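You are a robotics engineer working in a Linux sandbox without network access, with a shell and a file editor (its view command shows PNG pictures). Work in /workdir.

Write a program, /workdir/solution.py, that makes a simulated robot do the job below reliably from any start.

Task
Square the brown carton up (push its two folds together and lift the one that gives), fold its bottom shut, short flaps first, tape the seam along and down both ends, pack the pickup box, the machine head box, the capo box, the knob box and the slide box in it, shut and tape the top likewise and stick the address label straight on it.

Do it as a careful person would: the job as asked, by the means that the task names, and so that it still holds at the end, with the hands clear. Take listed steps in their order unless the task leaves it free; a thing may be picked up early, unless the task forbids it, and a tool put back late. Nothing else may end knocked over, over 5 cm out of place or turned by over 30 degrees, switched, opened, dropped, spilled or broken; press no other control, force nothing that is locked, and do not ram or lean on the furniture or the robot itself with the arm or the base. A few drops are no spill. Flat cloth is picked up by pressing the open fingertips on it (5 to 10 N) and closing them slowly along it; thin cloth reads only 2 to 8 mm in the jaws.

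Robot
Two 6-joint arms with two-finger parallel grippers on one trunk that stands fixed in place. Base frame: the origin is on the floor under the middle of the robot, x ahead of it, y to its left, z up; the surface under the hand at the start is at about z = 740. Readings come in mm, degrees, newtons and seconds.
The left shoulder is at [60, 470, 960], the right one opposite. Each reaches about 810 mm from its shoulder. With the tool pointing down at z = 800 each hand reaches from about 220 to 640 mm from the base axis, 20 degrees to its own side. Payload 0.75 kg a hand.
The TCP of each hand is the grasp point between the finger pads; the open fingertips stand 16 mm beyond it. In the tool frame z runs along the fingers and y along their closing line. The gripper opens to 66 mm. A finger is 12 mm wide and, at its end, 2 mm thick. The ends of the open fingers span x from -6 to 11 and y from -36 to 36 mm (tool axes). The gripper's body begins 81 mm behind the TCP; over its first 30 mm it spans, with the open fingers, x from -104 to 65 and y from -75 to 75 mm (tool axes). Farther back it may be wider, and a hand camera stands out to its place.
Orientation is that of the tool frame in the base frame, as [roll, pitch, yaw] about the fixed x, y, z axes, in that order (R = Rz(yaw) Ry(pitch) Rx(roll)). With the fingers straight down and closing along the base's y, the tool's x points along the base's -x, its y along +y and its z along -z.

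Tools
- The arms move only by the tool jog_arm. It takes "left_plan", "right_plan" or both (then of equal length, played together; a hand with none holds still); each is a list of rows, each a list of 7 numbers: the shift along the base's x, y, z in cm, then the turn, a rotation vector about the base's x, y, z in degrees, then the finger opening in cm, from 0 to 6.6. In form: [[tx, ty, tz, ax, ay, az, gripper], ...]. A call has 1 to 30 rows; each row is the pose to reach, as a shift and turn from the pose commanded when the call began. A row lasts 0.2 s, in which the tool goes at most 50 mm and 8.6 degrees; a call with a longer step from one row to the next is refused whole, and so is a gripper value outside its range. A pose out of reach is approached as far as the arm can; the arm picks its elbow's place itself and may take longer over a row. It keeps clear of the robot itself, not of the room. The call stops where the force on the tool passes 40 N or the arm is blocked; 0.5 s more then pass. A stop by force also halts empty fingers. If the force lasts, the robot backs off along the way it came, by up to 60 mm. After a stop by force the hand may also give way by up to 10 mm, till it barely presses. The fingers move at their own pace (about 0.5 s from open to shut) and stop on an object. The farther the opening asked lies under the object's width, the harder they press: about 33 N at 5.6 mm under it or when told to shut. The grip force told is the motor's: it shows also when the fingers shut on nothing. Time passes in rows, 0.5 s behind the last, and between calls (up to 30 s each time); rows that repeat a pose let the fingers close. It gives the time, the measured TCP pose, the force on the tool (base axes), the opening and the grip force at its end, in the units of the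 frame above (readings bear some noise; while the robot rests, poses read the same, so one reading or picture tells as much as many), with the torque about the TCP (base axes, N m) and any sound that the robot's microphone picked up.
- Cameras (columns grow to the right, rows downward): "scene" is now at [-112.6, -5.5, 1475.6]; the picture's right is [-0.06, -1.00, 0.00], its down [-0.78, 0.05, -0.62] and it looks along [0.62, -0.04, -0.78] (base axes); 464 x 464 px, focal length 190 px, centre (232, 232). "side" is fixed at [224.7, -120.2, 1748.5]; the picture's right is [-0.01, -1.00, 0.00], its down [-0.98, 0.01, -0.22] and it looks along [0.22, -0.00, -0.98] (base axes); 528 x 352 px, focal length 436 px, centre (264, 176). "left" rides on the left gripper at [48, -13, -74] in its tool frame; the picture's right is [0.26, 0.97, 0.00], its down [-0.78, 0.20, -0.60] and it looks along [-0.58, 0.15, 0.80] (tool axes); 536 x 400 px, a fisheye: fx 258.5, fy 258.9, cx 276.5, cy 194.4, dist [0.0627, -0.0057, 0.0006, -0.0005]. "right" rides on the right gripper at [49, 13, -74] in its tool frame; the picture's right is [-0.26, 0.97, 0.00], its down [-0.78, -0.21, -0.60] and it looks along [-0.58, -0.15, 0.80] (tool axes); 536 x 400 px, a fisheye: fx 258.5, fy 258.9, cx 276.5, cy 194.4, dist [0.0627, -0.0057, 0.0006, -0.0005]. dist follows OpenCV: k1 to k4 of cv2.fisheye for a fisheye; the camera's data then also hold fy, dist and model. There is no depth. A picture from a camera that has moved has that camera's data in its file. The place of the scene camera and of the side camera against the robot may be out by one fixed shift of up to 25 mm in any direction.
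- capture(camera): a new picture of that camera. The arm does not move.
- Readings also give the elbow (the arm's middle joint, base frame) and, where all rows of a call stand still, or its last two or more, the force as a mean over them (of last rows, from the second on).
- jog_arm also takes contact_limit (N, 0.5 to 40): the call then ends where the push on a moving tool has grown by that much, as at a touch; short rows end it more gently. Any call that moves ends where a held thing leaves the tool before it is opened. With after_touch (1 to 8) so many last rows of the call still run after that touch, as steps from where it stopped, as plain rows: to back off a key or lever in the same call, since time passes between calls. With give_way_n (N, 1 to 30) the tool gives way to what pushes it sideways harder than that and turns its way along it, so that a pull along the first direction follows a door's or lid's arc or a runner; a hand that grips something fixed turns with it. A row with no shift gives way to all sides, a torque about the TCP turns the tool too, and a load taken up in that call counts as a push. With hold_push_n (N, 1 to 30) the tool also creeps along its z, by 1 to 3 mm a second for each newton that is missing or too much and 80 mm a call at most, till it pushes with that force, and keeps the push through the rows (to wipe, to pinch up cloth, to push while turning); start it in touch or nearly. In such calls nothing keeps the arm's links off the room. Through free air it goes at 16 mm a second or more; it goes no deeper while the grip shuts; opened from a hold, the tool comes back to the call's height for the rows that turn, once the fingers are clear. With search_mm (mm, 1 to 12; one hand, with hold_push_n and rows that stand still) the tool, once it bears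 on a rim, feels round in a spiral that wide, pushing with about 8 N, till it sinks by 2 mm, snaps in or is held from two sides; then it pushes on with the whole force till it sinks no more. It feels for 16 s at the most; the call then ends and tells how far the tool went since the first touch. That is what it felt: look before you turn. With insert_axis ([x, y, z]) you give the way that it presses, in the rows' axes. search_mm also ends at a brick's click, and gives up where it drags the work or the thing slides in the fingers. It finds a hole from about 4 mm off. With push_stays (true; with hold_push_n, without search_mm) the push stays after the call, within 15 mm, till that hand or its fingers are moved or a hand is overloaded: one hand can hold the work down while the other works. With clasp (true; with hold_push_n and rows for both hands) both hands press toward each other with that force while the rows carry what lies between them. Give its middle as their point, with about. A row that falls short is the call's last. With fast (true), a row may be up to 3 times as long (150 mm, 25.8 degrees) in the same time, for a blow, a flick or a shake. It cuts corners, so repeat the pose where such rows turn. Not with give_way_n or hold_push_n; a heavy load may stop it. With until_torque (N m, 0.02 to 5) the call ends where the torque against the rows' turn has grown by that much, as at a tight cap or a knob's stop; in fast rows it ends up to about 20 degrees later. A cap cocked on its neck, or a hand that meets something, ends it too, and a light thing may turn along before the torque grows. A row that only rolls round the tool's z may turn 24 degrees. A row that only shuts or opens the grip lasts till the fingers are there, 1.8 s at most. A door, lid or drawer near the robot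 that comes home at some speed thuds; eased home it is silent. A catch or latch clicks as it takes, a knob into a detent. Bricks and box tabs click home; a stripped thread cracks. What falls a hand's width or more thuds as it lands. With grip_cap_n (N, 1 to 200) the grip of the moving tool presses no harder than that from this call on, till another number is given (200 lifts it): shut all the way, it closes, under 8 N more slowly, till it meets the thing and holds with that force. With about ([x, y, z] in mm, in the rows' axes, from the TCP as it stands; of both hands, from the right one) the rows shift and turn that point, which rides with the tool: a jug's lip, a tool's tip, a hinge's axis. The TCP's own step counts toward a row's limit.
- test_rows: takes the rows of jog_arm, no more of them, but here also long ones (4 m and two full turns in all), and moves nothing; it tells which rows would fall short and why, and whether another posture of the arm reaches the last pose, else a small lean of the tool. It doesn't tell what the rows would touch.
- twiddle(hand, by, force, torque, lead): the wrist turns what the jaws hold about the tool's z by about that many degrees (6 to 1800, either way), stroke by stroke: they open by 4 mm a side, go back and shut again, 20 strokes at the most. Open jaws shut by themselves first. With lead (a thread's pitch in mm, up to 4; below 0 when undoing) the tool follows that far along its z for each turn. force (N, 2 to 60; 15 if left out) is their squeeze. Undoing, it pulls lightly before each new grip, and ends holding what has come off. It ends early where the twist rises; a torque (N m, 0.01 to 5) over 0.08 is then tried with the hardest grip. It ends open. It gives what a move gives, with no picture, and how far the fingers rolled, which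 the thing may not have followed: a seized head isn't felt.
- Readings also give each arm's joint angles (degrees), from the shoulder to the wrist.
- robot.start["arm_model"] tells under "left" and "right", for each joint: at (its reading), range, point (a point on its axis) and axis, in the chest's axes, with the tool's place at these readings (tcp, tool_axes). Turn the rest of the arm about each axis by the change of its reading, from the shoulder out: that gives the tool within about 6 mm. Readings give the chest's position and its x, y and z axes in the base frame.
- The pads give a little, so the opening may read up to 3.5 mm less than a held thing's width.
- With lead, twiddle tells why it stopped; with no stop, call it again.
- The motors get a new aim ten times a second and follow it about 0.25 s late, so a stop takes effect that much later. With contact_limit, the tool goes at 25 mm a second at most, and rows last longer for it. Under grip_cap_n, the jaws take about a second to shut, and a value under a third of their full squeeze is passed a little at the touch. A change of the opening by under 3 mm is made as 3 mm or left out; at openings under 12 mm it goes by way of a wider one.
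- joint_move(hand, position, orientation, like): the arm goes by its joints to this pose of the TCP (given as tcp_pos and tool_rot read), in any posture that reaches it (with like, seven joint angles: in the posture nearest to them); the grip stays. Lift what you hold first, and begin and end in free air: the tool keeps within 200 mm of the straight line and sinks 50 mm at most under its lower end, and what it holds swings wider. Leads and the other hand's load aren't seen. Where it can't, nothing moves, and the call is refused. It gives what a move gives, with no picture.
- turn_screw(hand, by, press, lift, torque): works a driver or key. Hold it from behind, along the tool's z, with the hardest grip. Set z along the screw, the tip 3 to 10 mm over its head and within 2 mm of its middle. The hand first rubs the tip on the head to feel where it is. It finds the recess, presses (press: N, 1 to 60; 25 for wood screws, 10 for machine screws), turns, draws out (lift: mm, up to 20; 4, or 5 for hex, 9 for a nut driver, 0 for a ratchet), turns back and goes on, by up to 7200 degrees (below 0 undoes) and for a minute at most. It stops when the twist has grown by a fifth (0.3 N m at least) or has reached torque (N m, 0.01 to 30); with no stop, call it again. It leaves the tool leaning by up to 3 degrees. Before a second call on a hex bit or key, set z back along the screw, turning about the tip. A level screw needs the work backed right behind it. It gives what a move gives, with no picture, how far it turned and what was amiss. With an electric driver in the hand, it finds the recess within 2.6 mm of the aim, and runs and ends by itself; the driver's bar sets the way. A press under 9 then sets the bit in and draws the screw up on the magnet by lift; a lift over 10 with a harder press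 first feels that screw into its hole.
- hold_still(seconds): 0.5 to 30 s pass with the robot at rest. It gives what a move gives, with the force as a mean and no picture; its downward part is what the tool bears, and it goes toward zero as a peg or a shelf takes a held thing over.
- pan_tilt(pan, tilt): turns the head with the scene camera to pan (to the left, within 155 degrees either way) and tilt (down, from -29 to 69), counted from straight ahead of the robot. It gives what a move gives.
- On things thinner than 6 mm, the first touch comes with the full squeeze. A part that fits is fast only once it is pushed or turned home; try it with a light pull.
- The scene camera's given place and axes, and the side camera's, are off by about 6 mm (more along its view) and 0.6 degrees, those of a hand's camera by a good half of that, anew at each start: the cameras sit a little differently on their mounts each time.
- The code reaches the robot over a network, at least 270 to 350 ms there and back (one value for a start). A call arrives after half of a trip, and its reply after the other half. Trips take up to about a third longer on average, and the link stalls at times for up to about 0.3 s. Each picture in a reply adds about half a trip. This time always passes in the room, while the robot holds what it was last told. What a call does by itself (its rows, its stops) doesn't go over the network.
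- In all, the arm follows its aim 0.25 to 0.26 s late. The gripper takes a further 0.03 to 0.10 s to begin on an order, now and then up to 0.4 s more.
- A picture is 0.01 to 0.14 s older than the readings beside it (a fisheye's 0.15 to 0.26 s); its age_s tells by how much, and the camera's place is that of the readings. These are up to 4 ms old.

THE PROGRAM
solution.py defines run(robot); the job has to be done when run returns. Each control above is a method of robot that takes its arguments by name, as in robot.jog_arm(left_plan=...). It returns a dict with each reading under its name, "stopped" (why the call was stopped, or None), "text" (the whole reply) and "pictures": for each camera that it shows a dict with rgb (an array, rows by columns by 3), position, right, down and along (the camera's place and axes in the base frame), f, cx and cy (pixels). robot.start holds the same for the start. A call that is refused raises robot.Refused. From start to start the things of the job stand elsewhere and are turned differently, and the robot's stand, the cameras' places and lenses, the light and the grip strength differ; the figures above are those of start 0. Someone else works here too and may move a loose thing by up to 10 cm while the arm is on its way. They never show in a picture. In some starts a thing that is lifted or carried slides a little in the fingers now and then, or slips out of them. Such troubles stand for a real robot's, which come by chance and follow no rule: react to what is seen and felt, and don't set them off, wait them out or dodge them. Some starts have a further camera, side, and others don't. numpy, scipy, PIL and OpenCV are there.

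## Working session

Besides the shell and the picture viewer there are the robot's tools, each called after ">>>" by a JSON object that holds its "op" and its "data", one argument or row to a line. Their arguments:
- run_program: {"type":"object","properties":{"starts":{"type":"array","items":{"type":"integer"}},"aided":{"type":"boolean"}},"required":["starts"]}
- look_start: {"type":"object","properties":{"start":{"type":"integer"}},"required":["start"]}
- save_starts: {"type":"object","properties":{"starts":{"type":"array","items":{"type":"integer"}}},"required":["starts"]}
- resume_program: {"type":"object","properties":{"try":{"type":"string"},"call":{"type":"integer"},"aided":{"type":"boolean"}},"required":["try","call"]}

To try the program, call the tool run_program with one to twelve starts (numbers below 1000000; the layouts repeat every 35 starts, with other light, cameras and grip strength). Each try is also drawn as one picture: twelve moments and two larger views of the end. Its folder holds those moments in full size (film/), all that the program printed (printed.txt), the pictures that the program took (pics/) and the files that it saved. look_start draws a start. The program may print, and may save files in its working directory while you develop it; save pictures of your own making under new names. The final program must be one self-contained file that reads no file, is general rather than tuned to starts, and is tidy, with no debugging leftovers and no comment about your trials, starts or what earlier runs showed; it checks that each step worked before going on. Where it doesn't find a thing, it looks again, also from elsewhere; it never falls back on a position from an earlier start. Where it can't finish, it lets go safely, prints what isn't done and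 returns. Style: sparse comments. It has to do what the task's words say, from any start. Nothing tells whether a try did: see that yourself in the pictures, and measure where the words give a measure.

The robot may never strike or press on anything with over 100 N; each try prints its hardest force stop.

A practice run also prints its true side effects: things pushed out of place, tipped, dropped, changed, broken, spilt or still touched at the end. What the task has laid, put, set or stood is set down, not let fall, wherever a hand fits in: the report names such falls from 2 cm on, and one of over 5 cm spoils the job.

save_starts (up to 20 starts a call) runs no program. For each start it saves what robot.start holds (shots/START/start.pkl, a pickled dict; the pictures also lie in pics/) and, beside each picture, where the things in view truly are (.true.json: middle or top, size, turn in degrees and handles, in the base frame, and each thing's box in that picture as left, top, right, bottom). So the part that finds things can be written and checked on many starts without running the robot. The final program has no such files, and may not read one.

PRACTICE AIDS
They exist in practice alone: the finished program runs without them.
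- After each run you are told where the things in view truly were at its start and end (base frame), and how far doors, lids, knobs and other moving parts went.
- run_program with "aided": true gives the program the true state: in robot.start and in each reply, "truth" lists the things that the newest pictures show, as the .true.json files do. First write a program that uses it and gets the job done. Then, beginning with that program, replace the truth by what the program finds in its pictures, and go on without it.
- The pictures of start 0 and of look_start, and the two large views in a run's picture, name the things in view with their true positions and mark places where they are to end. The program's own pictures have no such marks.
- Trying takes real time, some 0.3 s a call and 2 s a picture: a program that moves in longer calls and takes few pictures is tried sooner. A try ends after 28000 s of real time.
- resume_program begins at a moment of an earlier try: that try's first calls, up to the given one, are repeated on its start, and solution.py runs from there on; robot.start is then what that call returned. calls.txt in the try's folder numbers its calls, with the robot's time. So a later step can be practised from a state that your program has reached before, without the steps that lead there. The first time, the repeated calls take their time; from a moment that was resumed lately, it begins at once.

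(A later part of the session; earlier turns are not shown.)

>>> {"op": "run_program", "data": {
  "starts": [33,3,4,7,8,13,26,0,2,6,14,17],
  "aided": true
}}

```text
start 33: the program ran to its end; ended at 1433 s after 704 calls; force stops 6, the hardest at 49 N; side effects: pc gun is still touched; picture: runs/106_start33/film.png
truly, at the start (base frame, mm): brown carton middle [462.0, -90.0, 742.0], turned -89.0 degrees; pickup box middle [345.0, 211.0, 759.0], turned 19.0 degrees; brown carton inside top [418.0, -91.0, 823.0], turned -89.0 degrees; machine head box middle [479.0, 215.0, 756.0], turned 9.0 degrees; capo box middle [389.0, 91.0, 753.0], turned -53.0 degrees; knob box middle [513.0, 127.0, 754.0], turned -131.0 degrees; slide box middle [600.0, 93.0, 756.0], turned -94.0 degrees; address label middle [627.0, 212.0, 815.0], turned -79.0 degrees; brown carton left bottom flap middle [374.0, -52.0, 748.0], turned to 0.0 degrees (shut 90.0, open 0.0); brown carton front bottom flap middle [371.0, -93.0, 742.0], turned to 0.0 degrees (shut 90.0, open 0.0); brown carton back bottom flap middle [375.0, -252.0, 751.0], turned to 0.0 degrees (shut 90.0, open 0.0); brown carton left wall middle [461.0, -50.0, 748.0], turned to 2.0 degrees (shut 90.0, open 0.0); brown carton back wall middle [467.0, -250.0, 751.0], turned to 178.0 degrees (shut 90.0, open 0.0); brown carton left top flap middle [549.0, -48.0, 748.0], turned to 0.0 degrees (shut 90.0, open 0.0); brown carton front top flap middle [554.0, -88.0, 742.0], turned to 0.0 degrees (shut 90.0, open 0.0); brown carton back top flap middle [558.0, -248.0, 751.0], turned to 0.0 degrees (shut 90.0, open 0.0)
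truly, at the end (base frame, mm): brown carton middle [325.0, -238.0, 871.0], turned -56.0 degrees; pickup box middle [376.0, 266.0, 759.0], turned 59.0 degrees; brown carton inside top [392.0, -192.0, 916.0], turned -56.0 degrees; machine head box middle [316.0, 326.0, 756.0], turned 60.0 degrees; capo box middle [421.0, 355.0, 753.0], turned -180.0 degrees; knob box middle [360.0, 415.0, 754.0], turned -180.0 degrees; slide box middle [510.0, 356.0, 756.0], turned -179.0 degrees; address label middle [627.0, 212.0, 815.0], turned -79.0 degrees; red tape gun middle [431.0, -462.0, 852.0], turned 16.0 degrees; brown carton right wall middle [463.0, -295.0, 871.0], turned to 87.6 degrees (shut 90.0, open 0.0); brown carton right top flap middle [462.0, -295.0, 784.0], turned to -0.0 degrees (shut 90.0, open 0.0); brown carton right bottom flap middle [441.0, -261.0, 918.0], turned to 89.9 degrees (shut 90.0, open 0.0); brown carton front top flap middle [325.0, -237.0, 780.0], turned to 1.3 degrees (shut 90.0, open 0.0); brown carton front bottom flap middle [358.0, -215.0, 922.0], turned to 90.2 degrees (shut 90.0, open 0.0); brown carton left wall middle [325.0, -94.0, 871.0], turned to 87.6 degrees (shut 90.0, open 0.0); brown carton left bottom flap middle [347.0, -128.0, 918.0], turned to 89.9 degrees (shut 90.0, open 0.0)
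truly, parts that move: brown carton left bottom flap turns from 90 (shut) to 0 (open) degrees: 0 at the start, 0 to 99.3 on the way, 89.9 at the end; brown carton front bottom flap turns from 90 (shut) to 0 (open) degrees: 0 at the start, -3.2 to 90.3 on the way, 90.2 at the end; brown carton back bottom flap turns from 90 (shut) to 0 (open) degrees: 0 at the start, -1.7 to 90.3 on the way, 90.2 at the end; brown carton left wall turns from 90 (shut) to 0 (open) degrees: 2 at the start, 2 to 91.9 on the way, 87.6 at the end; brown carton back wall turns from 90 (shut) to 0 (open) degrees: 178 at the start, 88.1 to 178 on the way, 92.4 at the end; brown carton left top flap turns from 90 (shut) to 0 (open) degrees: 0 at the start, 0 to 0 on the way, 0 at the end; brown carton front top flap turns from 90 (shut) to 0 (open) degrees: 0 at the start, 0 to 5.7 on the way, 1.3 at the end; brown carton back top flap turns from 90 (shut) to 0 (open) degrees: 0 at the start, 0 to 3.3 on the way, 1.2 at the end
trying again: stopped in row 8 (right hand): the force on the tool passed its limit at 40 N (the readings are from after the stop); the commanded pose is now the measured one
trying again: stopped in row 10 (right hand): the force on the tool passed its limit at 40 N (the readings are from after the stop); the commanded pose is now the measured one
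trying again: stopped in row 2 (right hand): the force on the tool passed its limit at 44 N (the readings are from after the stop); the commanded pose is now the measured one
trying again: stopped in row 2 (right hand): the force on the tool passed its limit at 49 N (the readings are from after the stop); the commanded pose is now the measured one
trying again: stopped in row 2 (right hand): the force on the tool passed its limit at 41 N (the readings are from after the stop); the commanded pose is now the measured one
trying again: stopped in row 2 (right hand): the force on the tool passed its limit at 40 N (the readings are from after the stop); the commanded pose is now the measured one
TROUBLE 5 the tape gun isn't put back

start 3: the program ran to its end; ended at 916 s after 488 calls; force stops 0; side effects: none; picture: runs/106_start3/film.png
truly, at the start (base frame, mm): brown carton middle [428.0, -295.0, 742.0], turned -90.0 degrees; pickup box middle [332.0, 25.0, 759.0], turned -36.0 degrees; brown carton inside top [384.0, -295.0, 823.0], turned -90.0 degrees; machine head box middle [425.0, 101.0, 756.0], turned 89.0 degrees; capo box middle [350.0, -109.0, 753.0], turned -120.0 degrees; knob box middle [346.0, 160.0, 754.0], turned 94.0 degrees; slide box middle [463.0, -110.0, 756.0], turned 166.0 degrees; address label middle [527.0, 24.0, 815.0], turned -93.0 degrees; label feeder middle [553.0, 22.0, 777.0], turned -93.0 degrees; brown carton left wall middle [428.0, -255.0, 748.0], turned to 2.0 degrees (shut 90.0, open 0.0); brown carton left bottom flap middle [340.0, -256.0, 748.0], turned to 0.0 degrees (shut 90.0, open 0.0); brown carton front bottom flap middle [337.0, -296.0, 742.0], turned to 0.0 degrees (shut 90.0, open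 0.0); brown carton back wall middle [429.0, -455.0, 751.0], turned to 178.0 degrees (shut 90.0, open 0.0); brown carton back bottom flap middle [338.0, -456.0, 751.0], turned to 0.0 degrees (shut 90.0, open 0.0); brown carton left top flap middle [515.0, -254.0, 748.0], turned to 0.0 degrees (shut 90.0, open 0.0); brown carton front top flap middle [519.0, -294.0, 742.0], turned to 0.0 degrees (shut 90.0, open 0.0)
truly, at the end (base frame, mm): brown carton middle [522.0, -128.0, 866.0], turned -65.0 degrees; pickup box middle [372.0, 356.0, 759.0], turned 179.0 degrees; brown carton inside top [478.0, -149.0, 787.0], turned -65.0 degrees; machine head box middle [372.0, 266.0, 756.0], turned -1.0 degrees; capo box middle [435.0, 171.0, 753.0], turned -60.0 degrees; knob box middle [346.0, 160.0, 754.0], turned 94.0 degrees; slide box middle [326.0, 414.0, 756.0], turned 60.0 degrees; address label middle [527.0, 24.0, 815.0], turned -93.0 degrees; brown carton right top flap middle [473.0, -290.0, 901.0], turned to -0.0 degrees (shut 90.0, open 0.0); brown carton back top flap middle [356.0, -214.0, 864.0], turned to 0.8 degrees (shut 90.0, open 0.0); brown carton left top flap middle [368.0, -70.0, 901.0], turned to 0.0 degrees (shut 90.0, open 0.0); brown carton front top flap middle [481.0, -148.0, 945.0], turned to 0.7 degrees (shut 90.0, open 0.0); brown carton right wall middle [512.0, -272.0, 825.0], turned to 87.6 degrees (shut 90.0, open 0.0); brown carton left wall middle [407.0, -52.0, 825.0], turned to 87.6 degrees (shut 90.0, open 0.0); brown carton back wall middle [397.0, -195.0, 785.0], turned to 92.4 degrees (shut 90.0, open 0.0); label feeder middle [553.0, 22.0, 777.0], turned -93.0 degrees
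truly, parts that move: brown carton left wall turns from 90 (shut) to 0 (open) degrees: 2 at the start, 2 to 91.5 on the way, 87.6 at the end; brown carton left bottom flap turns from 90 (shut) to 0 (open) degrees: 0 at the start, 0 to 96 on the way, 89.8 at the end; brown carton front bottom flap turns from 90 (shut) to 0 (open) degrees: 0 at the start, -3.4 to 90.4 on the way, 90.1 at the end; brown carton back wall turns from 90 (shut) to 0 (open) degrees: 178 at the start, 88.5 to 178 on the way, 92.4 at the end; brown carton back bottom flap turns from 90 (shut) to 0 (open) degrees: 0 at the start, -2.1 to 90.3 on the way, 90.1 at the end; brown carton left top flap turns from 90 (shut) to 0 (open) degrees: 0 at the start, 0 to 0 on the way, 0 at the end; brown carton front top flap turns from 90 (shut) to 0 (open) degrees: 0 at the start, 0 to 3.9 on the way, 0.7 at the end; brown carton back top flap turns from 90 (shut) to 0 (open) degrees: 0 at the start, 0 to 2.2 on the way, 0.8 at the end
trying again: the carton isn't to be seen
trying again: the carton isn't to be seen
trying again: the carton isn't to be seen
trying again: the carton isn't to be seen
trying again: the carton isn't to be seen
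TROUBLE 6 the carton isn't turned over

start 4: the program ran to its end; ended at 1937 s after 1078 calls; force stops 0; side effects: none; picture: runs/106_start4/film.png
truly, at the start (base frame, mm): pickup box middle [352.0, 203.0, 759.0], turned 32.0 degrees; brown carton inside top [436.0, -222.0, 823.0], turned -81.0 degrees; machine head box middle [473.0, 198.0, 756.0], turned -23.0 degrees; capo box middle [355.0, 30.0, 753.0], turned -7.0 degrees; knob box middle [429.0, -33.0, 754.0], turned 178.0 degrees; slide box middle [665.0, -127.0, 756.0], turned -1.0 degrees; address label middle [584.0, 133.0, 815.0], turned -90.0 degrees; brown carton front bottom flap middle [390.0, -229.0, 742.0], turned to 0.0 degrees (shut 90.0, open 0.0); brown carton left bottom flap middle [388.0, -189.0, 748.0], turned to 0.0 degrees (shut 90.0, open 0.0); brown carton left wall middle [474.0, -175.0, 748.0], turned to 2.0 degrees (shut 90.0, open 0.0); brown carton back bottom flap middle [415.0, -387.0, 751.0], turned to 0.0 degrees (shut 90.0, open 0.0); brown carton back wall middle [505.0, -373.0, 751.0], turned to 178.0 degrees (shut 90.0, open 0.0); brown carton left top flap middle [561.0, -162.0, 748.0], turned to 0.0 degrees (shut 90.0, open 0.0); brown carton front top flap middle [571.0, -201.0, 742.0], turned to 0.0 degrees (shut 90.0, open 0.0); brown carton back top flap middle [595.0, -359.0, 751.0], turned to 0.0 degrees (shut 90.0, open 0.0); red tape gun middle [499.0, -593.0, 769.0], turned 13.0 degrees
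truly, at the end (base frame, mm): brown carton middle [446.0, -105.0, 792.0], turned -52.0 degrees; address label middle [354.0, -184.0, 845.0], turned -141.0 degrees; brown carton left top flap middle [335.0, -92.0, 839.0], turned to 89.9 degrees (shut 90.0, open 0.0); brown carton left wall middle [309.0, -61.0, 792.0], turned to 87.6 degrees (shut 90.0, open 0.0); brown carton right top flap middle [432.0, -223.0, 839.0], turned to 89.9 degrees (shut 90.0, open 0.0); brown carton front top flap middle [414.0, -130.0, 843.0], turned to 90.1 degrees (shut 90.0, open 0.0); brown carton back top flap middle [353.0, -185.0, 843.0], turned to 90.2 degrees (shut 90.0, open 0.0); red tape gun middle [497.0, -594.0, 769.0], turned 14.0 degrees; label feeder middle [611.0, 132.0, 777.0], turned -89.0 degrees; brown carton right wall middle [458.0, -254.0, 792.0], turned to 87.6 degrees (shut 90.0, open 0.0); brown carton back wall middle [320.0, -210.0, 792.0], turned to 92.4 degrees (shut 90.0, open 0.0)
truly, parts that move: brown carton front bottom flap turns from 90 (shut) to 0 (open) degrees: 0 at the start, -3.6 to 90.3 on the way, 90 at the end; brown carton left bottom flap turns from 90 (shut) to 0 (open) degrees: 0 at the start, 0 to 100.7 on the way, 89.7 at the end; brown carton left wall turns from 90 (shut) to 0 (open) degrees: 2 at the start, 2 to 91.7 on the way, 87.6 at the end; brown carton back bottom flap turns from 90 (shut) to 0 (open) degrees: 0 at the start, -1.7 to 90.3 on the way, 90 at the end; brown carton back wall turns from 90 (shut) to 0 (open) degrees: 178 at the start, 88.3 to 178 on the way, 92.4 at the end; brown carton left top flap turns from 90 (shut) to 0 (open) degrees: 0 at the start, 0 to 93.3 on the way, 89.9 at the end; brown carton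 front top flap turns from 90 (shut) to 0 (open) degrees: 0 at the start, -33.1 to 90.3 on the way, 90.1 at the end; brown carton back top flap turns from 90 (shut) to 0 (open) degrees: 0 at the start, -46.7 to 90.5 on the way, 90.2 at the end

start 7: the program ran to its end; ended at 1877 s after 1059 calls; force stops 0; side effects: none; picture: runs/106_start7/film.png
truly, at the start (base frame, mm): pickup box middle [345.0, 184.0, 759.0], turned 51.0 degrees; brown carton inside top [427.0, -250.0, 823.0], turned -93.0 degrees; machine head box middle [454.0, 183.0, 756.0], turned -62.0 degrees; capo box middle [620.0, -61.0, 753.0], turned -89.0 degrees; knob box middle [467.0, -40.0, 754.0], turned 110.0 degrees; slide box middle [431.0, 64.0, 756.0], turned 58.0 degrees; address label middle [597.0, 100.0, 815.0], turned -106.0 degrees; brown carton left bottom flap middle [386.0, -208.0, 748.0], turned to 0.0 degrees (shut 90.0, open 0.0); brown carton front bottom flap middle [380.0, -248.0, 742.0], turned to 0.0 degrees (shut 90.0, open 0.0); brown carton left wall middle [473.0, -212.0, 748.0], turned to 2.0 degrees (shut 90.0, open 0.0); brown carton back bottom flap middle [372.0, -407.0, 751.0], turned to 0.0 degrees (shut 90.0, open 0.0); brown carton back wall middle [463.0, -412.0, 751.0], turned to 178.0 degrees (shut 90.0, open 0.0); brown carton left top flap middle [561.0, -217.0, 748.0], turned to 0.0 degrees (shut 90.0, open 0.0); brown carton front top flap middle [563.0, -257.0, 742.0], turned to 0.0 degrees (shut 90.0, open 0.0); brown carton back top flap middle [554.0, -417.0, 751.0], turned to 0.0 degrees (shut 90.0, open 0.0); label feeder middle [622.0, 93.0, 777.0], turned -106.0 degrees
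truly, at the end (base frame, mm): brown carton middle [438.0, -110.0, 792.0], turned -52.0 degrees; address label middle [342.0, -192.0, 845.0], turned -140.0 degrees; brown carton left top flap middle [326.0, -99.0, 839.0], turned to 90.0 degrees (shut 90.0, open 0.0); brown carton right top flap middle [425.0, -228.0, 839.0], turned to 90.0 degrees (shut 90.0, open 0.0); brown carton left wall middle [300.0, -68.0, 792.0], turned to 87.7 degrees (shut 90.0, open 0.0); brown carton back top flap middle [345.0, -191.0, 843.0], turned to 90.2 degrees (shut 90.0, open 0.0); brown carton front top flap middle [406.0, -135.0, 843.0], turned to 90.1 degrees (shut 90.0, open 0.0); brown carton right wall middle [451.0, -259.0, 792.0], turned to 87.7 degrees (shut 90.0, open 0.0); brown carton back wall middle [313.0, -217.0, 792.0], turned to 92.3 degrees (shut 90.0, open 0.0); label feeder middle [622.0, 93.0, 777.0], turned -106.0 degrees; red tape gun middle [510.0, -662.0, 769.0], turned -13.0 degrees
truly, parts that move: brown carton left bottom flap turns from 90 (shut) to 0 (open) degrees: 0 at the start, 0 to 97 on the way, 89.7 at the end; brown carton front bottom flap turns from 90 (shut) to 0 (open) degrees: 0 at the start, -3.3 to 90.4 on the way, 90 at the end; brown carton left wall turns from 90 (shut) to 0 (open) degrees: 2 at the start, 2 to 91.3 on the way, 87.7 at the end; brown carton back bottom flap turns from 90 (shut) to 0 (open) degrees: 0 at the start, -2.5 to 90.3 on the way, 90 at the end; brown carton back wall turns from 90 (shut) to 0 (open) degrees: 178 at the start, 88.7 to 178 on the way, 92.3 at the end; brown carton left top flap turns from 90 (shut) to 0 (open) degrees: 0 at the start, 0 to 93.7 on the way, 90 at the end; brown carton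 front top flap turns from 90 (shut) to 0 (open) degrees: 0 at the start, -43.2 to 90.3 on the way, 90.1 at the end; brown carton back top flap turns from 90 (shut) to 0 (open) degrees: 0 at the start, -35.3 to 90.3 on the way, 90.2 at the end

start 8: the program ran to its end; ended at 2324 s after 1274 calls; force stops 0; side effects: none; picture: runs/106_start8/film.png
truly, at the start (base frame, mm): brown carton middle [431.0, -95.0, 742.0], turned -79.0 degrees; pickup box middle [341.0, 294.0, 759.0], turned -59.0 degrees; brown carton inside top [388.0, -104.0, 823.0], turned -79.0 degrees; machine head box middle [438.0, 252.0, 756.0], turned -81.0 degrees; capo box middle [321.0, 92.0, 753.0], turned 88.0 degrees; knob box middle [442.0, 117.0, 754.0], turned 174.0 degrees; slide box middle [591.0, 120.0, 756.0], turned 82.0 degrees; address label middle [547.0, 245.0, 815.0], turned -81.0 degrees; brown carton left bottom flap middle [338.0, -73.0, 748.0], turned to 0.0 degrees (shut 90.0, open 0.0); brown carton front bottom flap middle [342.0, -113.0, 742.0], turned to 0.0 degrees (shut 90.0, open 0.0); brown carton left wall middle [423.0, -56.0, 748.0], turned to 2.0 degrees (shut 90.0, open 0.0); brown carton back bottom flap middle [374.0, -270.0, 751.0], turned to 0.0 degrees (shut 90.0, open 0.0); brown carton left top flap middle [509.0, -39.0, 748.0], turned to 0.0 degrees (shut 90.0, open 0.0); brown carton back wall middle [463.0, -252.0, 751.0], turned to 178.0 degrees (shut 90.0, open 0.0); brown carton front top flap middle [521.0, -77.0, 742.0], turned to 0.0 degrees (shut 90.0, open 0.0); label feeder middle [573.0, 249.0, 777.0], turned -81.0 degrees
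truly, at the end (base frame, mm): brown carton middle [459.0, -117.0, 792.0], turned -55.0 degrees; address label middle [359.0, -187.0, 845.0], turned -145.0 degrees; brown carton left top flap middle [346.0, -98.0, 839.0], turned to 89.9 degrees (shut 90.0, open 0.0); brown carton left wall middle [322.0, -65.0, 792.0], turned to 89.2 degrees (shut 90.0, open 0.0); brown carton right top flap middle [439.0, -232.0, 839.0], turned to 89.9 degrees (shut 90.0, open 0.0); label feeder middle [573.0, 249.0, 777.0], turned -81.0 degrees; brown carton front top flap middle [425.0, -140.0, 843.0], turned to 90.1 degrees (shut 90.0, open 0.0); brown carton back top flap middle [359.0, -189.0, 843.0], turned to 90.2 degrees (shut 90.0, open 0.0); brown carton right wall middle [462.0, -265.0, 792.0], turned to 89.2 degrees (shut 90.0, open 0.0); brown carton back wall middle [326.0, -213.0, 792.0], turned to 90.8 degrees (shut 90.0, open 0.0); red tape gun middle [572.0, -477.0, 769.0], turned 11.0 degrees
truly, parts that move: brown carton left bottom flap turns from 90 (shut) to 0 (open) degrees: 0 at the start, 0 to 97.8 on the way, 89.7 at the end; brown carton front bottom flap turns from 90 (shut) to 0 (open) degrees: 0 at the start, -3.5 to 90.6 on the way, 90 at the end; brown carton left wall turns from 90 (shut) to 0 (open) degrees: 2 at the start, 2 to 90.6 on the way, 89.2 at the end; brown carton back bottom flap turns from 90 (shut) to 0 (open) degrees: 0 at the start, -4.5 to 90.3 on the way, 90 at the end; brown carton left top flap turns from 90 (shut) to 0 (open) degrees: 0 at the start, 0 to 93.7 on the way, 89.9 at the end; brown carton back wall turns from 90 (shut) to 0 (open) degrees: 178 at the start, 89.4 to 178 on the way, 90.8 at the end; brown carton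 front top flap turns from 90 (shut) to 0 (open) degrees: 0 at the start, -39.6 to 90.3 on the way, 90.1 at the end; brown carton back top flap turns from 90 (shut) to 0 (open) degrees: 0 at the start, -40.5 to 90.3 on the way, 90.2 at the end

start 13: the program ran to its end; ended at 1813 s after 1024 calls; force stops 0; side effects: none; picture: runs/106_start13/film.png
truly, at the start (base frame, mm): pickup box middle [351.0, 77.0, 759.0], turned -50.0 degrees; brown carton inside top [425.0, -235.0, 823.0], turned -80.0 degrees; machine head box middle [483.0, 89.0, 756.0], turned 179.0 degrees; capo box middle [464.0, 222.0, 753.0], turned -45.0 degrees; knob box middle [445.0, -37.0, 754.0], turned 57.0 degrees; slide box middle [669.0, -123.0, 756.0], turned -25.0 degrees; address label middle [609.0, 91.0, 815.0], turned -121.0 degrees; brown carton front bottom flap middle [379.0, -242.0, 742.0], turned to 0.0 degrees (shut 90.0, open 0.0); brown carton left bottom flap middle [376.0, -202.0, 748.0], turned to 0.0 degrees (shut 90.0, open 0.0); brown carton back bottom flap middle [406.0, -400.0, 751.0], turned to 0.0 degrees (shut 90.0, open 0.0); brown carton left wall middle [462.0, -187.0, 748.0], turned to 2.0 degrees (shut 90.0, open 0.0); brown carton back wall middle [496.0, -385.0, 751.0], turned to 178.0 degrees (shut 90.0, open 0.0); brown carton front top flap middle [559.0, -212.0, 742.0], turned to 0.0 degrees (shut 90.0, open 0.0); brown carton left top flap middle [548.0, -173.0, 748.0], turned to 0.0 degrees (shut 90.0, open 0.0); brown carton back top flap middle [586.0, -369.0, 751.0], turned to 0.0 degrees (shut 90.0, open 0.0); red tape gun middle [506.0, -615.0, 769.0], turned -9.0 degrees
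truly, at the end (base frame, mm): brown carton middle [446.0, -123.0, 792.0], turned -55.0 degrees; address label middle [347.0, -196.0, 845.0], turned -144.0 degrees; brown carton left top flap middle [335.0, -107.0, 839.0], turned to 89.9 degrees (shut 90.0, open 0.0); brown carton right top flap middle [427.0, -241.0, 839.0], turned to 89.9 degrees (shut 90.0, open 0.0); brown carton left wall middle [310.0, -74.0, 792.0], turned to 87.6 degrees (shut 90.0, open 0.0); brown carton back top flap middle [349.0, -200.0, 843.0], turned to 90.2 degrees (shut 90.0, open 0.0); brown carton right wall middle [452.0, -273.0, 792.0], turned to 87.6 degrees (shut 90.0, open 0.0); brown carton front top flap middle [412.0, -147.0, 843.0], turned to 90.1 degrees (shut 90.0, open 0.0); red tape gun middle [508.0, -614.0, 769.0], turned -7.0 degrees; brown carton back wall middle [316.0, -224.0, 792.0], turned to 92.4 degrees (shut 90.0, open 0.0); label feeder middle [631.0, 78.0, 777.0], turned -121.0 degrees
truly, parts that move: brown carton front bottom flap turns from 90 (shut) to 0 (open) degrees: 0 at the start, -2.9 to 90.4 on the way, 90 at the end; brown carton left bottom flap turns from 90 (shut) to 0 (open) degrees: 0 at the start, 0 to 93.1 on the way, 89.7 at the end; brown carton back bottom flap turns from 90 (shut) to 0 (open) degrees: 0 at the start, -3.3 to 90.3 on the way, 90 at the end; brown carton left wall turns from 90 (shut) to 0 (open) degrees: 2 at the start, 2 to 91 on the way, 87.6 at the end; brown carton back wall turns from 90 (shut) to 0 (open) degrees: 178 at the start, 89 to 178 on the way, 92.4 at the end; brown carton front top flap turns from 90 (shut) to 0 (open) degrees: 0 at the start, -39.2 to 90.3 on the way, 90.1 at the end; brown carton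 left top flap turns from 90 (shut) to 0 (open) degrees: 0 at the start, 0 to 93.4 on the way, 89.9 at the end; brown carton back top flap turns from 90 (shut) to 0 (open) degrees: 0 at the start, -37.7 to 90.3 on the way, 90.2 at the end

start 26: the program ran to its end; ended at 1035 s after 535 calls; force stops 0; side effects: none; picture: runs/106_start26/film.png
truly, at the start (base frame, mm): pickup box middle [303.0, 52.0, 759.0], turned -8.0 degrees; brown carton inside top [365.0, -330.0, 823.0], turned -90.0 degrees; machine head box middle [420.0, -19.0, 756.0], turned -99.0 degrees; capo box middle [320.0, -138.0, 753.0], turned -2.0 degrees; knob box middle [470.0, -165.0, 754.0], turned -99.0 degrees; slide box middle [635.0, -149.0, 756.0], turned 179.0 degrees; address label middle [520.0, -30.0, 815.0], turned -90.0 degrees; machine head middle [354.0, 538.0, 765.0], turned 0.0 degrees; machine head middle [354.0, 643.0, 765.0], turned 0.0 degrees; machine head middle [298.0, 538.0, 765.0], turned 0.0 degrees; machine head middle [298.0, 643.0, 765.0], turned 0.0 degrees; brown carton left bottom flap middle [323.0, -290.0, 748.0], turned to 0.0 degrees (shut 90.0, open 0.0); brown carton front bottom flap middle [319.0, -330.0, 742.0], turned to 0.0 degrees (shut 90.0, open 0.0); brown carton left wall middle [410.0, -290.0, 748.0], turned to 2.0 degrees (shut 90.0, open 0.0); bass neck middle [568.0, 518.0, 752.0], turned -90.0 degrees; brown carton back bottom flap middle [319.0, -490.0, 751.0], turned to 0.0 degrees (shut 90.0, open 0.0)
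truly, at the end (base frame, mm): brown carton middle [495.0, -159.0, 868.0], turned -63.0 degrees; pickup box middle [318.0, 267.0, 759.0], turned 1.0 degrees; brown carton inside top [453.0, -181.0, 788.0], turned -63.0 degrees; machine head box middle [392.0, 103.0, 756.0], turned -150.0 degrees; capo box middle [261.0, 102.0, 753.0], turned -90.0 degrees; knob box middle [334.0, 355.0, 754.0], turned -180.0 degrees; slide box middle [317.0, 163.0, 756.0], turned -119.0 degrees; address label middle [520.0, -30.0, 815.0], turned -90.0 degrees; brown carton right top flap middle [449.0, -323.0, 901.0], turned to -0.0 degrees (shut 90.0, open 0.0); brown carton front top flap middle [453.0, -181.0, 946.0], turned to 1.1 degrees (shut 90.0, open 0.0); brown carton back top flap middle [331.0, -250.0, 863.0], turned to 0.8 degrees (shut 90.0, open 0.0); brown carton right wall middle [489.0, -303.0, 826.0], turned to 87.6 degrees (shut 90.0, open 0.0); brown carton left top flap middle [339.0, -106.0, 901.0], turned to 0.0 degrees (shut 90.0, open 0.0); brown carton right bottom flap middle [491.0, -256.0, 785.0], turned to 89.9 degrees (shut 90.0, open 0.0); brown carton back wall middle [373.0, -229.0, 784.0], turned to 92.4 degrees (shut 90.0, open 0.0); brown carton left wall middle [379.0, -85.0, 826.0], turned to 87.6 degrees (shut 90.0, open 0.0)
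truly, parts that move: brown carton left bottom flap turns from 90 (shut) to 0 (open) degrees: 0 at the start, 0 to 96.4 on the way, 89.9 at the end; brown carton front bottom flap turns from 90 (shut) to 0 (open) degrees: 0 at the start, -3.5 to 90.5 on the way, 90.2 at the end; brown carton left wall turns from 90 (shut) to 0 (open) degrees: 2 at the start, 2 to 91.3 on the way, 87.6 at the end; brown carton back bottom flap turns from 90 (shut) to 0 (open) degrees: 0 at the start, -1.8 to 90.3 on the way, 90.2 at the end; brown carton back wall turns from 90 (shut) to 0 (open) degrees: 178 at the start, 88.7 to 178 on the way, 92.4 at the end; brown carton left top flap turns from 90 (shut) to 0 (open) degrees: 0 at the start, 0 to 0 on the way, 0 at the end; brown carton front top flap turns from 90 (shut) to 0 (open) degrees: 0 at the start, 0 to 4 on the way, 1.1 at the end; brown carton back top flap turns from 90 (shut) to 0 (open) degrees: 0 at the start, 0 to 2 on the way, 0.8 at the end
trying again: the carton isn't to be seen
trying again: the carton isn't to be seen
trying again: the carton isn't to be seen
trying again: the carton isn't to be seen
trying again: the carton isn't to be seen
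TROUBLE 6 the carton isn't turned over

start 0: the program ran to its end; ended at 2148 s after 1148 calls; force stops 0; side effects: none; picture: runs/106_start0/film.png
truly, at the start (base frame, mm): brown carton middle [449.0, -266.0, 742.0], turned -75.0 degrees; pickup box middle [291.0, 147.0, 759.0], turned 78.0 degrees; brown carton inside top [406.0, -277.0, 823.0], turned -75.0 degrees; machine head box middle [401.0, 160.0, 756.0], turned -11.0 degrees; capo box middle [385.0, 18.0, 753.0], turned -90.0 degrees; knob box middle [373.0, -95.0, 754.0], turned 180.0 degrees; slide box middle [606.0, -84.0, 756.0], turned -89.0 degrees; address label middle [538.0, 56.0, 815.0], turned -60.0 degrees; brown carton front bottom flap middle [361.0, -289.0, 742.0], turned to 0.0 degrees (shut 90.0, open 0.0); brown carton back bottom flap middle [401.0, -443.0, 751.0], turned to 0.0 degrees (shut 90.0, open 0.0); brown carton left bottom flap middle [354.0, -249.0, 748.0], turned to 0.0 degrees (shut 90.0, open 0.0); brown carton back wall middle [489.0, -420.0, 751.0], turned to 178.0 degrees (shut 90.0, open 0.0); brown carton left wall middle [439.0, -227.0, 748.0], turned to 2.0 degrees (shut 90.0, open 0.0); brown carton front top flap middle [537.0, -243.0, 742.0], turned to 0.0 degrees (shut 90.0, open 0.0); brown carton left top flap middle [523.0, -205.0, 748.0], turned to 0.0 degrees (shut 90.0, open 0.0); brown carton back top flap middle [578.0, -397.0, 751.0], turned to 0.0 degrees (shut 90.0, open 0.0)
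truly, at the end (base frame, mm): brown carton middle [453.0, -102.0, 792.0], turned -51.0 degrees; address label middle [358.0, -185.0, 845.0], turned -141.0 degrees; brown carton left top flap middle [342.0, -92.0, 839.0], turned to 89.9 degrees (shut 90.0, open 0.0); brown carton left wall middle [315.0, -61.0, 792.0], turned to 87.6 degrees (shut 90.0, open 0.0); label feeder middle [560.0, 69.0, 777.0], turned -60.0 degrees; brown carton front top flap middle [422.0, -128.0, 843.0], turned to 90.1 degrees (shut 90.0, open 0.0); brown carton right top flap middle [441.0, -220.0, 839.0], turned to 89.9 degrees (shut 90.0, open 0.0); brown carton back top flap middle [362.0, -184.0, 843.0], turned to 90.2 degrees (shut 90.0, open 0.0); brown carton right wall middle [468.0, -251.0, 792.0], turned to 87.6 degrees (shut 90.0, open 0.0); brown carton back wall middle [330.0, -210.0, 792.0], turned to 92.4 degrees (shut 90.0, open 0.0); red tape gun middle [474.0, -659.0, 769.0], turned 6.0 degrees
truly, parts that move: brown carton front bottom flap turns from 90 (shut) to 0 (open) degrees: 0 at the start, -3.9 to 90.3 on the way, 90 at the end; brown carton back bottom flap turns from 90 (shut) to 0 (open) degrees: 0 at the start, -1.8 to 90.3 on the way, 90 at the end; brown carton left bottom flap turns from 90 (shut) to 0 (open) degrees: 0 at the start, 0 to 103 on the way, 89.7 at the end; brown carton back wall turns from 90 (shut) to 0 (open) degrees: 178 at the start, 88.1 to 178 on the way, 92.4 at the end; brown carton left wall turns from 90 (shut) to 0 (open) degrees: 2 at the start, 2 to 91.9 on the way, 87.6 at the end; brown carton front top flap turns from 90 (shut) to 0 (open) degrees: 0 at the start, -32.2 to 90.3 on the way, 90.1 at the end; brown carton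 left top flap turns from 90 (shut) to 0 (open) degrees: 0 at the start, 0 to 93.5 on the way, 89.9 at the end; brown carton back top flap turns from 90 (shut) to 0 (open) degrees: 0 at the start, -47.2 to 90.4 on the way, 90.2 at the end
trying again: a short flap has sprung up
trying again: a long flap isn't down

start 2: the program ran to its end; ended at 1229 s after 682 calls; force stops 0; side effects: none; picture: runs/106_start2/film.png
truly, at the start (base frame, mm): brown carton middle [412.0, -52.0, 742.0], turned -85.0 degrees; pickup box middle [314.0, 264.0, 759.0], turned -20.0 degrees; brown carton inside top [368.0, -56.0, 823.0], turned -85.0 degrees; machine head box middle [439.0, 281.0, 756.0], turned 37.0 degrees; capo box middle [366.0, 119.0, 753.0], turned 6.0 degrees; knob box middle [666.0, 139.0, 754.0], turned -137.0 degrees; slide box middle [536.0, 142.0, 756.0], turned -150.0 degrees; address label middle [584.0, 273.0, 815.0], turned -98.0 degrees; brown carton front bottom flap middle [321.0, -60.0, 742.0], turned to 0.0 degrees (shut 90.0, open 0.0); brown carton left bottom flap middle [322.0, -19.0, 748.0], turned to 0.0 degrees (shut 90.0, open 0.0); brown carton back bottom flap middle [334.0, -219.0, 751.0], turned to 0.0 degrees (shut 90.0, open 0.0); brown carton left wall middle [409.0, -12.0, 748.0], turned to 2.0 degrees (shut 90.0, open 0.0); brown carton back wall middle [425.0, -212.0, 751.0], turned to 178.0 degrees (shut 90.0, open 0.0); label feeder middle [609.0, 269.0, 777.0], turned -98.0 degrees; brown carton front top flap middle [503.0, -45.0, 742.0], turned to 0.0 degrees (shut 90.0, open 0.0); brown carton left top flap middle [496.0, -5.0, 748.0], turned to 0.0 degrees (shut 90.0, open 0.0)
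truly, at the end (base frame, mm): brown carton middle [425.0, -131.0, 792.0], turned -53.0 degrees; pickup box middle [393.0, -223.0, 766.0], turned 127.0 degrees; brown carton inside top [360.0, -180.0, 748.0], turned -53.0 degrees; machine head box middle [324.0, -132.0, 763.0], turned 128.0 degrees; capo box middle [328.0, -135.0, 792.0], turned -53.0 degrees; knob box middle [666.0, 139.0, 754.0], turned -137.0 degrees; slide box middle [536.0, 142.0, 756.0], turned -150.0 degrees; address label middle [584.0, 273.0, 815.0], turned -98.0 degrees; brown carton left top flap middle [289.0, -85.0, 880.0], turned to 0.0 degrees (shut 90.0, open 0.0); brown carton front top flap middle [435.0, -123.0, 882.0], turned to -18.2 degrees (shut 90.0, open 0.0); brown carton back top flap middle [291.0, -240.0, 882.0], turned to -14.2 degrees (shut 90.0, open 0.0); brown carton right top flap middle [435.0, -280.0, 880.0], turned to -0.0 degrees (shut 90.0, open 0.0); brown carton left wall middle [289.0, -85.0, 792.0], turned to 87.6 degrees (shut 90.0, open 0.0); brown carton back wall middle [299.0, -234.0, 792.0], turned to 92.4 degrees (shut 90.0, open 0.0); brown carton left bottom flap middle [314.0, -117.0, 745.0], turned to 89.8 degrees (shut 90.0, open 0.0); brown carton front bottom flap middle [393.0, -155.0, 742.0], turned to 90.1 degrees (shut 90.0, open 0.0)
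truly, parts that move: brown carton front bottom flap turns from 90 (shut) to 0 (open) degrees: 0 at the start, -3.8 to 90.5 on the way, 90.1 at the end; brown carton left bottom flap turns from 90 (shut) to 0 (open) degrees: 0 at the start, 0 to 95.4 on the way, 89.8 at the end; brown carton back bottom flap turns from 90 (shut) to 0 (open) degrees: 0 at the start, -5.5 to 90.3 on the way, 90 at the end; brown carton left wall turns from 90 (shut) to 0 (open) degrees: 2 at the start, 2 to 91.6 on the way, 87.6 at the end; brown carton back wall turns from 90 (shut) to 0 (open) degrees: 178 at the start, 88.4 to 178 on the way, 92.4 at the end; brown carton front top flap turns from 90 (shut) to 0 (open) degrees: 0 at the start, -41.4 to 5.2 on the way, -18.2 at the end; brown carton left top flap turns from 90 (shut) to 0 (open) degrees: 0 at the start, 0 to 0 on the way, 0 at the end; brown carton right bottom flap turns from 90 (shut) to 0 (open) degrees: -0 at the start, -0 to 95.1 on the way, 89.8 at the end
TROUBLE 9 the knob box is out of reach

start 6: the program ran to its end; ended at 1988 s after 1106 calls; force stops 0; side effects: none; picture: runs/106_start6/film.png
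truly, at the start (base frame, mm): pickup box middle [347.0, 170.0, 759.0], turned 134.0 degrees; brown carton inside top [455.0, -326.0, 823.0], turned -78.0 degrees; machine head box middle [464.0, 0.0, 756.0], turned -170.0 degrees; capo box middle [384.0, -96.0, 753.0], turned -2.0 degrees; knob box middle [505.0, -86.0, 754.0], turned 161.0 degrees; slide box middle [605.0, -95.0, 756.0], turned 0.0 degrees; address label middle [594.0, 35.0, 815.0], turned -79.0 degrees; brown carton left bottom flap middle [405.0, -296.0, 748.0], turned to 0.0 degrees (shut 90.0, open 0.0); brown carton front bottom flap middle [410.0, -336.0, 742.0], turned to 0.0 degrees (shut 90.0, open 0.0); machine head middle [404.0, 588.0, 765.0], turned 0.0 degrees; machine head middle [348.0, 588.0, 765.0], turned 0.0 degrees; brown carton left wall middle [491.0, -278.0, 748.0], turned to 2.0 degrees (shut 90.0, open 0.0); machine head middle [404.0, 693.0, 765.0], turned 0.0 degrees; machine head middle [348.0, 693.0, 765.0], turned 0.0 degrees; brown carton back bottom flap middle [443.0, -493.0, 751.0], turned to 0.0 degrees (shut 90.0, open 0.0); brown carton back wall middle [533.0, -473.0, 751.0], turned to 178.0 degrees (shut 90.0, open 0.0)
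truly, at the end (base frame, mm): brown carton middle [434.0, -130.0, 792.0], turned -55.0 degrees; address label middle [330.0, -210.0, 845.0], turned -144.0 degrees; brown carton left top flap middle [323.0, -112.0, 839.0], turned to 89.9 degrees (shut 90.0, open 0.0); brown carton right top flap middle [413.0, -247.0, 839.0], turned to 89.9 degrees (shut 90.0, open 0.0); brown carton left wall middle [299.0, -80.0, 792.0], turned to 87.6 degrees (shut 90.0, open 0.0); brown carton back top flap middle [336.0, -206.0, 843.0], turned to 90.2 degrees (shut 90.0, open 0.0); brown carton right wall middle [437.0, -280.0, 792.0], turned to 87.6 degrees (shut 90.0, open 0.0); brown carton front top flap middle [400.0, -154.0, 843.0], turned to 90.1 degrees (shut 90.0, open 0.0); brown carton back wall middle [303.0, -229.0, 792.0], turned to 92.4 degrees (shut 90.0, open 0.0); label feeder middle [619.0, 40.0, 777.0], turned -79.0 degrees
truly, parts that move: brown carton left bottom flap turns from 90 (shut) to 0 (open) degrees: 0 at the start, 0 to 95.5 on the way, 89.7 at the end; brown carton front bottom flap turns from 90 (shut) to 0 (open) degrees: 0 at the start, -3.8 to 90.4 on the way, 90 at the end; brown carton left wall turns from 90 (shut) to 0 (open) degrees: 2 at the start, 2 to 92.5 on the way, 87.6 at the end; brown carton back bottom flap turns from 90 (shut) to 0 (open) degrees: 0 at the start, -2 to 90.3 on the way, 90 at the end; brown carton back wall turns from 90 (shut) to 0 (open) degrees: 178 at the start, 87.5 to 178 on the way, 92.4 at the end; brown carton left top flap turns from 90 (shut) to 0 (open) degrees: 0 at the start, 0 to 93.4 on the way, 89.9 at the end; brown carton front top flap turns from 90 (shut) to 0 (open) degrees: 0 at the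 start, -38.4 to 90.3 on the way, 90.1 at the end; brown carton back top flap turns from 90 (shut) to 0 (open) degrees: 0 at the start, -34.7 to 90.4 on the way, 90.2 at the end
trying again: stopped in row 5 (left hand): the held thing left the tool; the commanded pose is now the measured one
trying again: the capo box has slipped out

start 14: the program ran to its end; ended at 2026 s after 1126 calls; force stops 1, the hardest at 42 N; side effects: none; picture: runs/106_start14/film.png
truly, at the start (base frame, mm): brown carton middle [454.0, -138.0, 742.0], turned -90.0 degrees; pickup box middle [292.0, 195.0, 759.0], turned -88.0 degrees; brown carton inside top [410.0, -138.0, 823.0], turned -90.0 degrees; machine head box middle [388.0, 191.0, 756.0], turned -101.0 degrees; capo box middle [311.0, 38.0, 753.0], turned -94.0 degrees; knob box middle [451.0, 69.0, 754.0], turned -12.0 degrees; slide box middle [616.0, 55.0, 756.0], turned 135.0 degrees; address label middle [557.0, 184.0, 815.0], turned -100.0 degrees; brown carton left bottom flap middle [367.0, -98.0, 748.0], turned to 0.0 degrees (shut 90.0, open 0.0); brown carton front bottom flap middle [363.0, -138.0, 742.0], turned to 0.0 degrees (shut 90.0, open 0.0); brown carton left wall middle [454.0, -98.0, 748.0], turned to 2.0 degrees (shut 90.0, open 0.0); brown carton back bottom flap middle [363.0, -298.0, 751.0], turned to 0.0 degrees (shut 90.0, open 0.0); brown carton back wall middle [454.0, -298.0, 751.0], turned to 178.0 degrees (shut 90.0, open 0.0); label feeder middle [583.0, 179.0, 777.0], turned -100.0 degrees; brown carton left top flap middle [542.0, -98.0, 748.0], turned to 0.0 degrees (shut 90.0, open 0.0); brown carton front top flap middle [546.0, -138.0, 742.0],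 turned to 0.0 degrees (shut 90.0, open 0.0)
truly, at the end (base frame, mm): brown carton middle [435.0, -113.0, 792.0], turned -55.0 degrees; address label middle [340.0, -189.0, 845.0], turned -144.0 degrees; brown carton left top flap middle [324.0, -95.0, 839.0], turned to 89.8 degrees (shut 90.0, open 0.0); brown carton left wall middle [299.0, -62.0, 792.0], turned to 87.6 degrees (shut 90.0, open 0.0); red tape gun middle [470.0, -506.0, 769.0], turned 31.0 degrees; brown carton right top flap middle [415.0, -230.0, 839.0], turned to 89.8 degrees (shut 90.0, open 0.0); brown carton front top flap middle [401.0, -136.0, 843.0], turned to 90.1 degrees (shut 90.0, open 0.0); label feeder middle [584.0, 179.0, 777.0], turned -100.0 degrees; brown carton back top flap middle [338.0, -188.0, 843.0], turned to 90.0 degrees (shut 90.0, open 0.0); brown carton right wall middle [439.0, -262.0, 792.0], turned to 87.6 degrees (shut 90.0, open 0.0); brown carton back wall middle [304.0, -212.0, 792.0], turned to 92.4 degrees (shut 90.0, open 0.0)
truly, parts that move: brown carton left bottom flap turns from 90 (shut) to 0 (open) degrees: 0 at the start, 0 to 94.2 on the way, 89.7 at the end; brown carton front bottom flap turns from 90 (shut) to 0 (open) degrees: 0 at the start, -3.8 to 90.4 on the way, 90 at the end; brown carton left wall turns from 90 (shut) to 0 (open) degrees: 2 at the start, 2 to 92 on the way, 87.6 at the end; brown carton back bottom flap turns from 90 (shut) to 0 (open) degrees: 0 at the start, -2 to 90.3 on the way, 90 at the end; brown carton back wall turns from 90 (shut) to 0 (open) degrees: 178 at the start, 88 to 178 on the way, 92.4 at the end; brown carton left top flap turns from 90 (shut) to 0 (open) degrees: 0 at the start, 0 to 93.5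 on the way, 89.8 at the end; brown carton front top flap turns from 90 (shut) to 0 (open) degrees: 0 at the start, -39.6 to 90.3 on the way, 90.1 at the end; brown carton back top flap turns from 90 (shut) to 0 (open) degrees: 0 at the start, -34.8 to 90.2 on the way, 90 at the end
trying again: stopped in row 5 (left hand): the held thing left the tool; the commanded pose is now the measured one
trying again: the pickup box has slipped out
trying again: stopped in row 18 (right hand): the held thing left the tool; the commanded pose is now the measured one

start 17: the program ran to its end; ended at 2110 s after 1130 calls; force stops 0; side effects: none; picture: runs/106_start17/film.png
truly, at the start (base frame, mm): pickup box middle [326.0, 0.0, 759.0], turned -64.0 degrees; brown carton inside top [415.0, -280.0, 823.0], turned -90.0 degrees; machine head box middle [470.0, 106.0, 756.0], turned 64.0 degrees; capo box middle [370.0, -88.0, 753.0], turned -2.0 degrees; knob box middle [654.0, -163.0, 754.0], turned 76.0 degrees; slide box middle [420.0, -8.0, 756.0], turned -123.0 degrees; address label middle [570.0, 20.0, 815.0], turned -90.0 degrees; brown carton front bottom flap middle [369.0, -280.0, 742.0], turned to 0.0 degrees (shut 90.0, open 0.0); brown carton back bottom flap middle [369.0, -440.0, 751.0], turned to 0.0 degrees (shut 90.0, open 0.0); brown carton left bottom flap middle [373.0, -240.0, 748.0], turned to 0.0 degrees (shut 90.0, open 0.0); brown carton back wall middle [460.0, -440.0, 751.0], turned to 178.0 degrees (shut 90.0, open 0.0); brown carton left wall middle [460.0, -240.0, 748.0], turned to 2.0 degrees (shut 90.0, open 0.0); brown carton front top flap middle [551.0, -280.0, 742.0], turned to 0.0 degrees (shut 90.0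, open 0.0); brown carton left top flap middle [547.0, -240.0, 748.0], turned to 0.0 degrees (shut 90.0, open 0.0); brown carton back top flap middle [551.0, -440.0, 751.0], turned to 0.0 degrees (shut 90.0, open 0.0); label feeder middle [596.0, 20.0, 777.0], turned -90.0 degrees
truly, at the end (base frame, mm): brown carton middle [440.0, -119.0, 792.0], turned -55.0 degrees; address label middle [339.0, -198.0, 846.0], turned -146.0 degrees; brown carton left top flap middle [330.0, -101.0, 839.0], turned to 90.0 degrees (shut 90.0, open 0.0); brown carton left wall middle [305.0, -69.0, 792.0], turned to 87.6 degrees (shut 90.0, open 0.0); brown carton right top flap middle [420.0, -236.0, 839.0], turned to 90.0 degrees (shut 90.0, open 0.0); brown carton front top flap middle [407.0, -142.0, 843.0], turned to 90.1 degrees (shut 90.0, open 0.0); brown carton back top flap middle [343.0, -195.0, 843.0], turned to 90.2 degrees (shut 90.0, open 0.0); brown carton right wall middle [445.0, -269.0, 792.0], turned to 87.6 degrees (shut 90.0, open 0.0); brown carton back wall middle [310.0, -218.0, 792.0], turned to 92.4 degrees (shut 90.0, open 0.0); label feeder middle [595.0, 20.0, 777.0], turned -91.0 degrees; red tape gun middle [499.0, -703.0, 769.0], turned 10.0 degrees
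truly, parts that move: brown carton front bottom flap turns from 90 (shut) to 0 (open) degrees: 0 at the start, -3.1 to 90.3 on the way, 90 at the end; brown carton back bottom flap turns from 90 (shut) to 0 (open) degrees: 0 at the start, -2.3 to 90.3 on the way, 90 at the end; brown carton left bottom flap turns from 90 (shut) to 0 (open) degrees: 0 at the start, 0 to 90 on the way, 89.7 at the end; brown carton back wall turns from 90 (shut) to 0 (open) degrees: 178 at the start, 87.9 to 178 on the way, 92.4 at the end; brown carton left wall turns from 90 (shut) to 0 (open) degrees: 2 at the start, 2 to 92.1 on the way, 87.6 at the end; brown carton front top flap turns from 90 (shut) to 0 (open) degrees: 0 at the start, -37.6 to 90.3 on the way, 90.1 at the end; brown carton left top flap turns from 90 (shut) to 0 (open) degrees: 0 at the start, 0 to 93.4 on the way, 90 at the end; brown carton back top flap turns from 90 (shut) to 0 (open) degrees: 0 at the start, -33.4 to 90.4 on the way, 90.2 at the end
trying again: stopped in row 5 (left hand): the held thing left the tool; the commanded pose is now the measured one
trying again: the machine head box has slipped out
trying again: stopped in row 9 (right hand): the held thing left the tool; the commanded pose is now the measured one
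```

```bash
cd /workdir/runs; for r in 106_*; do echo "$r $(grep '=====' $r/log.txt | tail -1 | cut -c1-60) $(grep -c MISHAP $r/log.txt) $(grep ^TAPE $r/log.txt | cut -c5-50 | tr '\n' ' ') $(tail -2 $r/log.txt | head -1 | cut -c1-130)"; done
```

```text
106_start0 ===== 12 stick the label on t 2035.2 call 1089 2  [0.8, 0.81, 0.74, 0.58, 0.58, 0.32, 0.99] [89  [0.86, 0.86, 0.82, 0.69, 0.68, 0.46, 0.87] [8    see label #1148 60/0 [ 356.  -188.6  844.3] -51 err[-2.  -3.6 -0.7] 0.1 [ 1.2 19.7  0. ] 1.0
106_start13 ===== 12 stick the label on t 1701.3 call 961 0  [0.74, 0.8, 0.72, 0.64, 0.55, 0.43, 0.96] [90  [0.81, 0.81, 0.82, 0.73, 0.63, 0.53, 0.98] [8    see label #1024 53/0 [ 341.6 -196.2  844.3] -54 err[-5.4 -0.2 -0.7] 0.0 [3.6 3.6 0. ] 0.1
106_start14 ===== 12 stick the label on t 1908.3 call 1059 2  [0.76, 0.79, 0.75, 0.6, 0.6, 0.44, 0.96] [92.  [0.81, 0.81, 0.81, 0.7, 0.68, 0.56, 0.96] [90    see label #1126 59/0 [ 346.  -189.4  844.3] -54 err[ 6.  -0.4 -0.7] 0.1 [ 2.4 25.   0. ] 0.8
106_start17 ===== 12 stick the label on t 1992.2 call 1068 2  [0.84, 0.81, 0.74, 0.61, 0.53, 0.32, 1.03] [9  [0.83, 0.83, 0.84, 0.78, 0.66, 0.56, 0.98] [8    see label #1130 51/0 [ 341.5 -196.   844.3] -55 err[ 2.5  2.  -1.7] 0.6 [ 4.1 10.3  0. ] -0.3
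106_start2 ===== 9 pack the boxes t 913.2 call 470 0  [0.74, 0.76, 0.71, 0.6, 0.63, 0.4, 0.86] [90.    see slide box #682 33/1 [541.  138.8 756. ] 30 err[ 5.  -3.2  0. ] -0.1 [72. 32. 32.]
106_start26 ===== 6 turn it on its side t 947.4 call 487 5  [0.76, 0.77, 0.74, 0.62, 0.6, 0.37, 0.96] [89    see carton #535 73/138 [ 428.2 -201.6  740. ] -60 L skew 88(87.6) flaps [36. 56. 61.  6.]([0.0, -0.0, 1.1, 0.8]) err[14.4 -0.6] 
106_start3 ===== 6 turn it on its side t 850.4 call 449 5  [0.83, 0.84, 0.76, 0.63, 0.52, 0.39, 0.94] [9    see carton #488 97/135 [ 441.8 -172.   922. ] -66 S skew 94(87.6) flaps [84. 84. 64. 56.]([None, None, None, None]) err[-34.  -2
106_start33 ===== 5 tape the bottom t 1157.8 call 576 6  STOP stopped in row 2 (right hand): the force on the tool passed its limit at 40 N (the readings are from after the stop); the com
106_start4 ===== 12 stick the label on t 1820.8 call 1012 0  [0.8, 0.83, 0.77, 0.78, 0.77, 0.6, 0.96] [90.  [0.84, 0.82, 0.79, 0.75, 0.75, 0.52, 0.92] [8    see label #1078 56/0 [ 351.7 -187.5  844.3] -51 err[-2.3 -3.5 -0.7] 0.1 [ 6.8 11.6  0. ] 2.5
106_start6 ===== 12 stick the label on t 1876.2 call 1044 1  [0.8, 0.82, 0.81, 0.71, 0.57, 0.57, 0.95] [90  [0.87, 0.85, 0.81, 0.73, 0.72, 0.48, 0.96] [9    see label #1106 47/0 [ 332.7 -207.5  844.3] -54 err[ 2.7  2.5 -0.7] 0.3 [ 8.6 -6.6  0. ] 1.5
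106_start7 ===== 12 stick the label on t 1762.6 call 993 0  [0.86, 0.81, 0.77, 0.69, 0.58, 0.47, 0.95] [8  [0.85, 0.87, 0.84, 0.8, 0.64, 0.45, 0.9] [80.    see label #1059 57/0 [ 340.  -199.   844.3] -51 err[-2.  -7.  -0.7] -1.0 [3.8 7.9 0. ] 1.8
106_start8 ===== 12 stick the label on t 2215.2 call 1213 0  [0.86, 0.83, 0.82, 0.79, 0.79, 0.56, 0.96] [9  [0.87, 0.86, 0.8, 0.78, 0.79, 0.45, 0.94] [90    see label #1274 54/1 [ 360.6 -187.8  844.3] -55 err[ 1.6 -0.8 -0.7] 0.0 [-6.4 21.   0. ] 0.3
```

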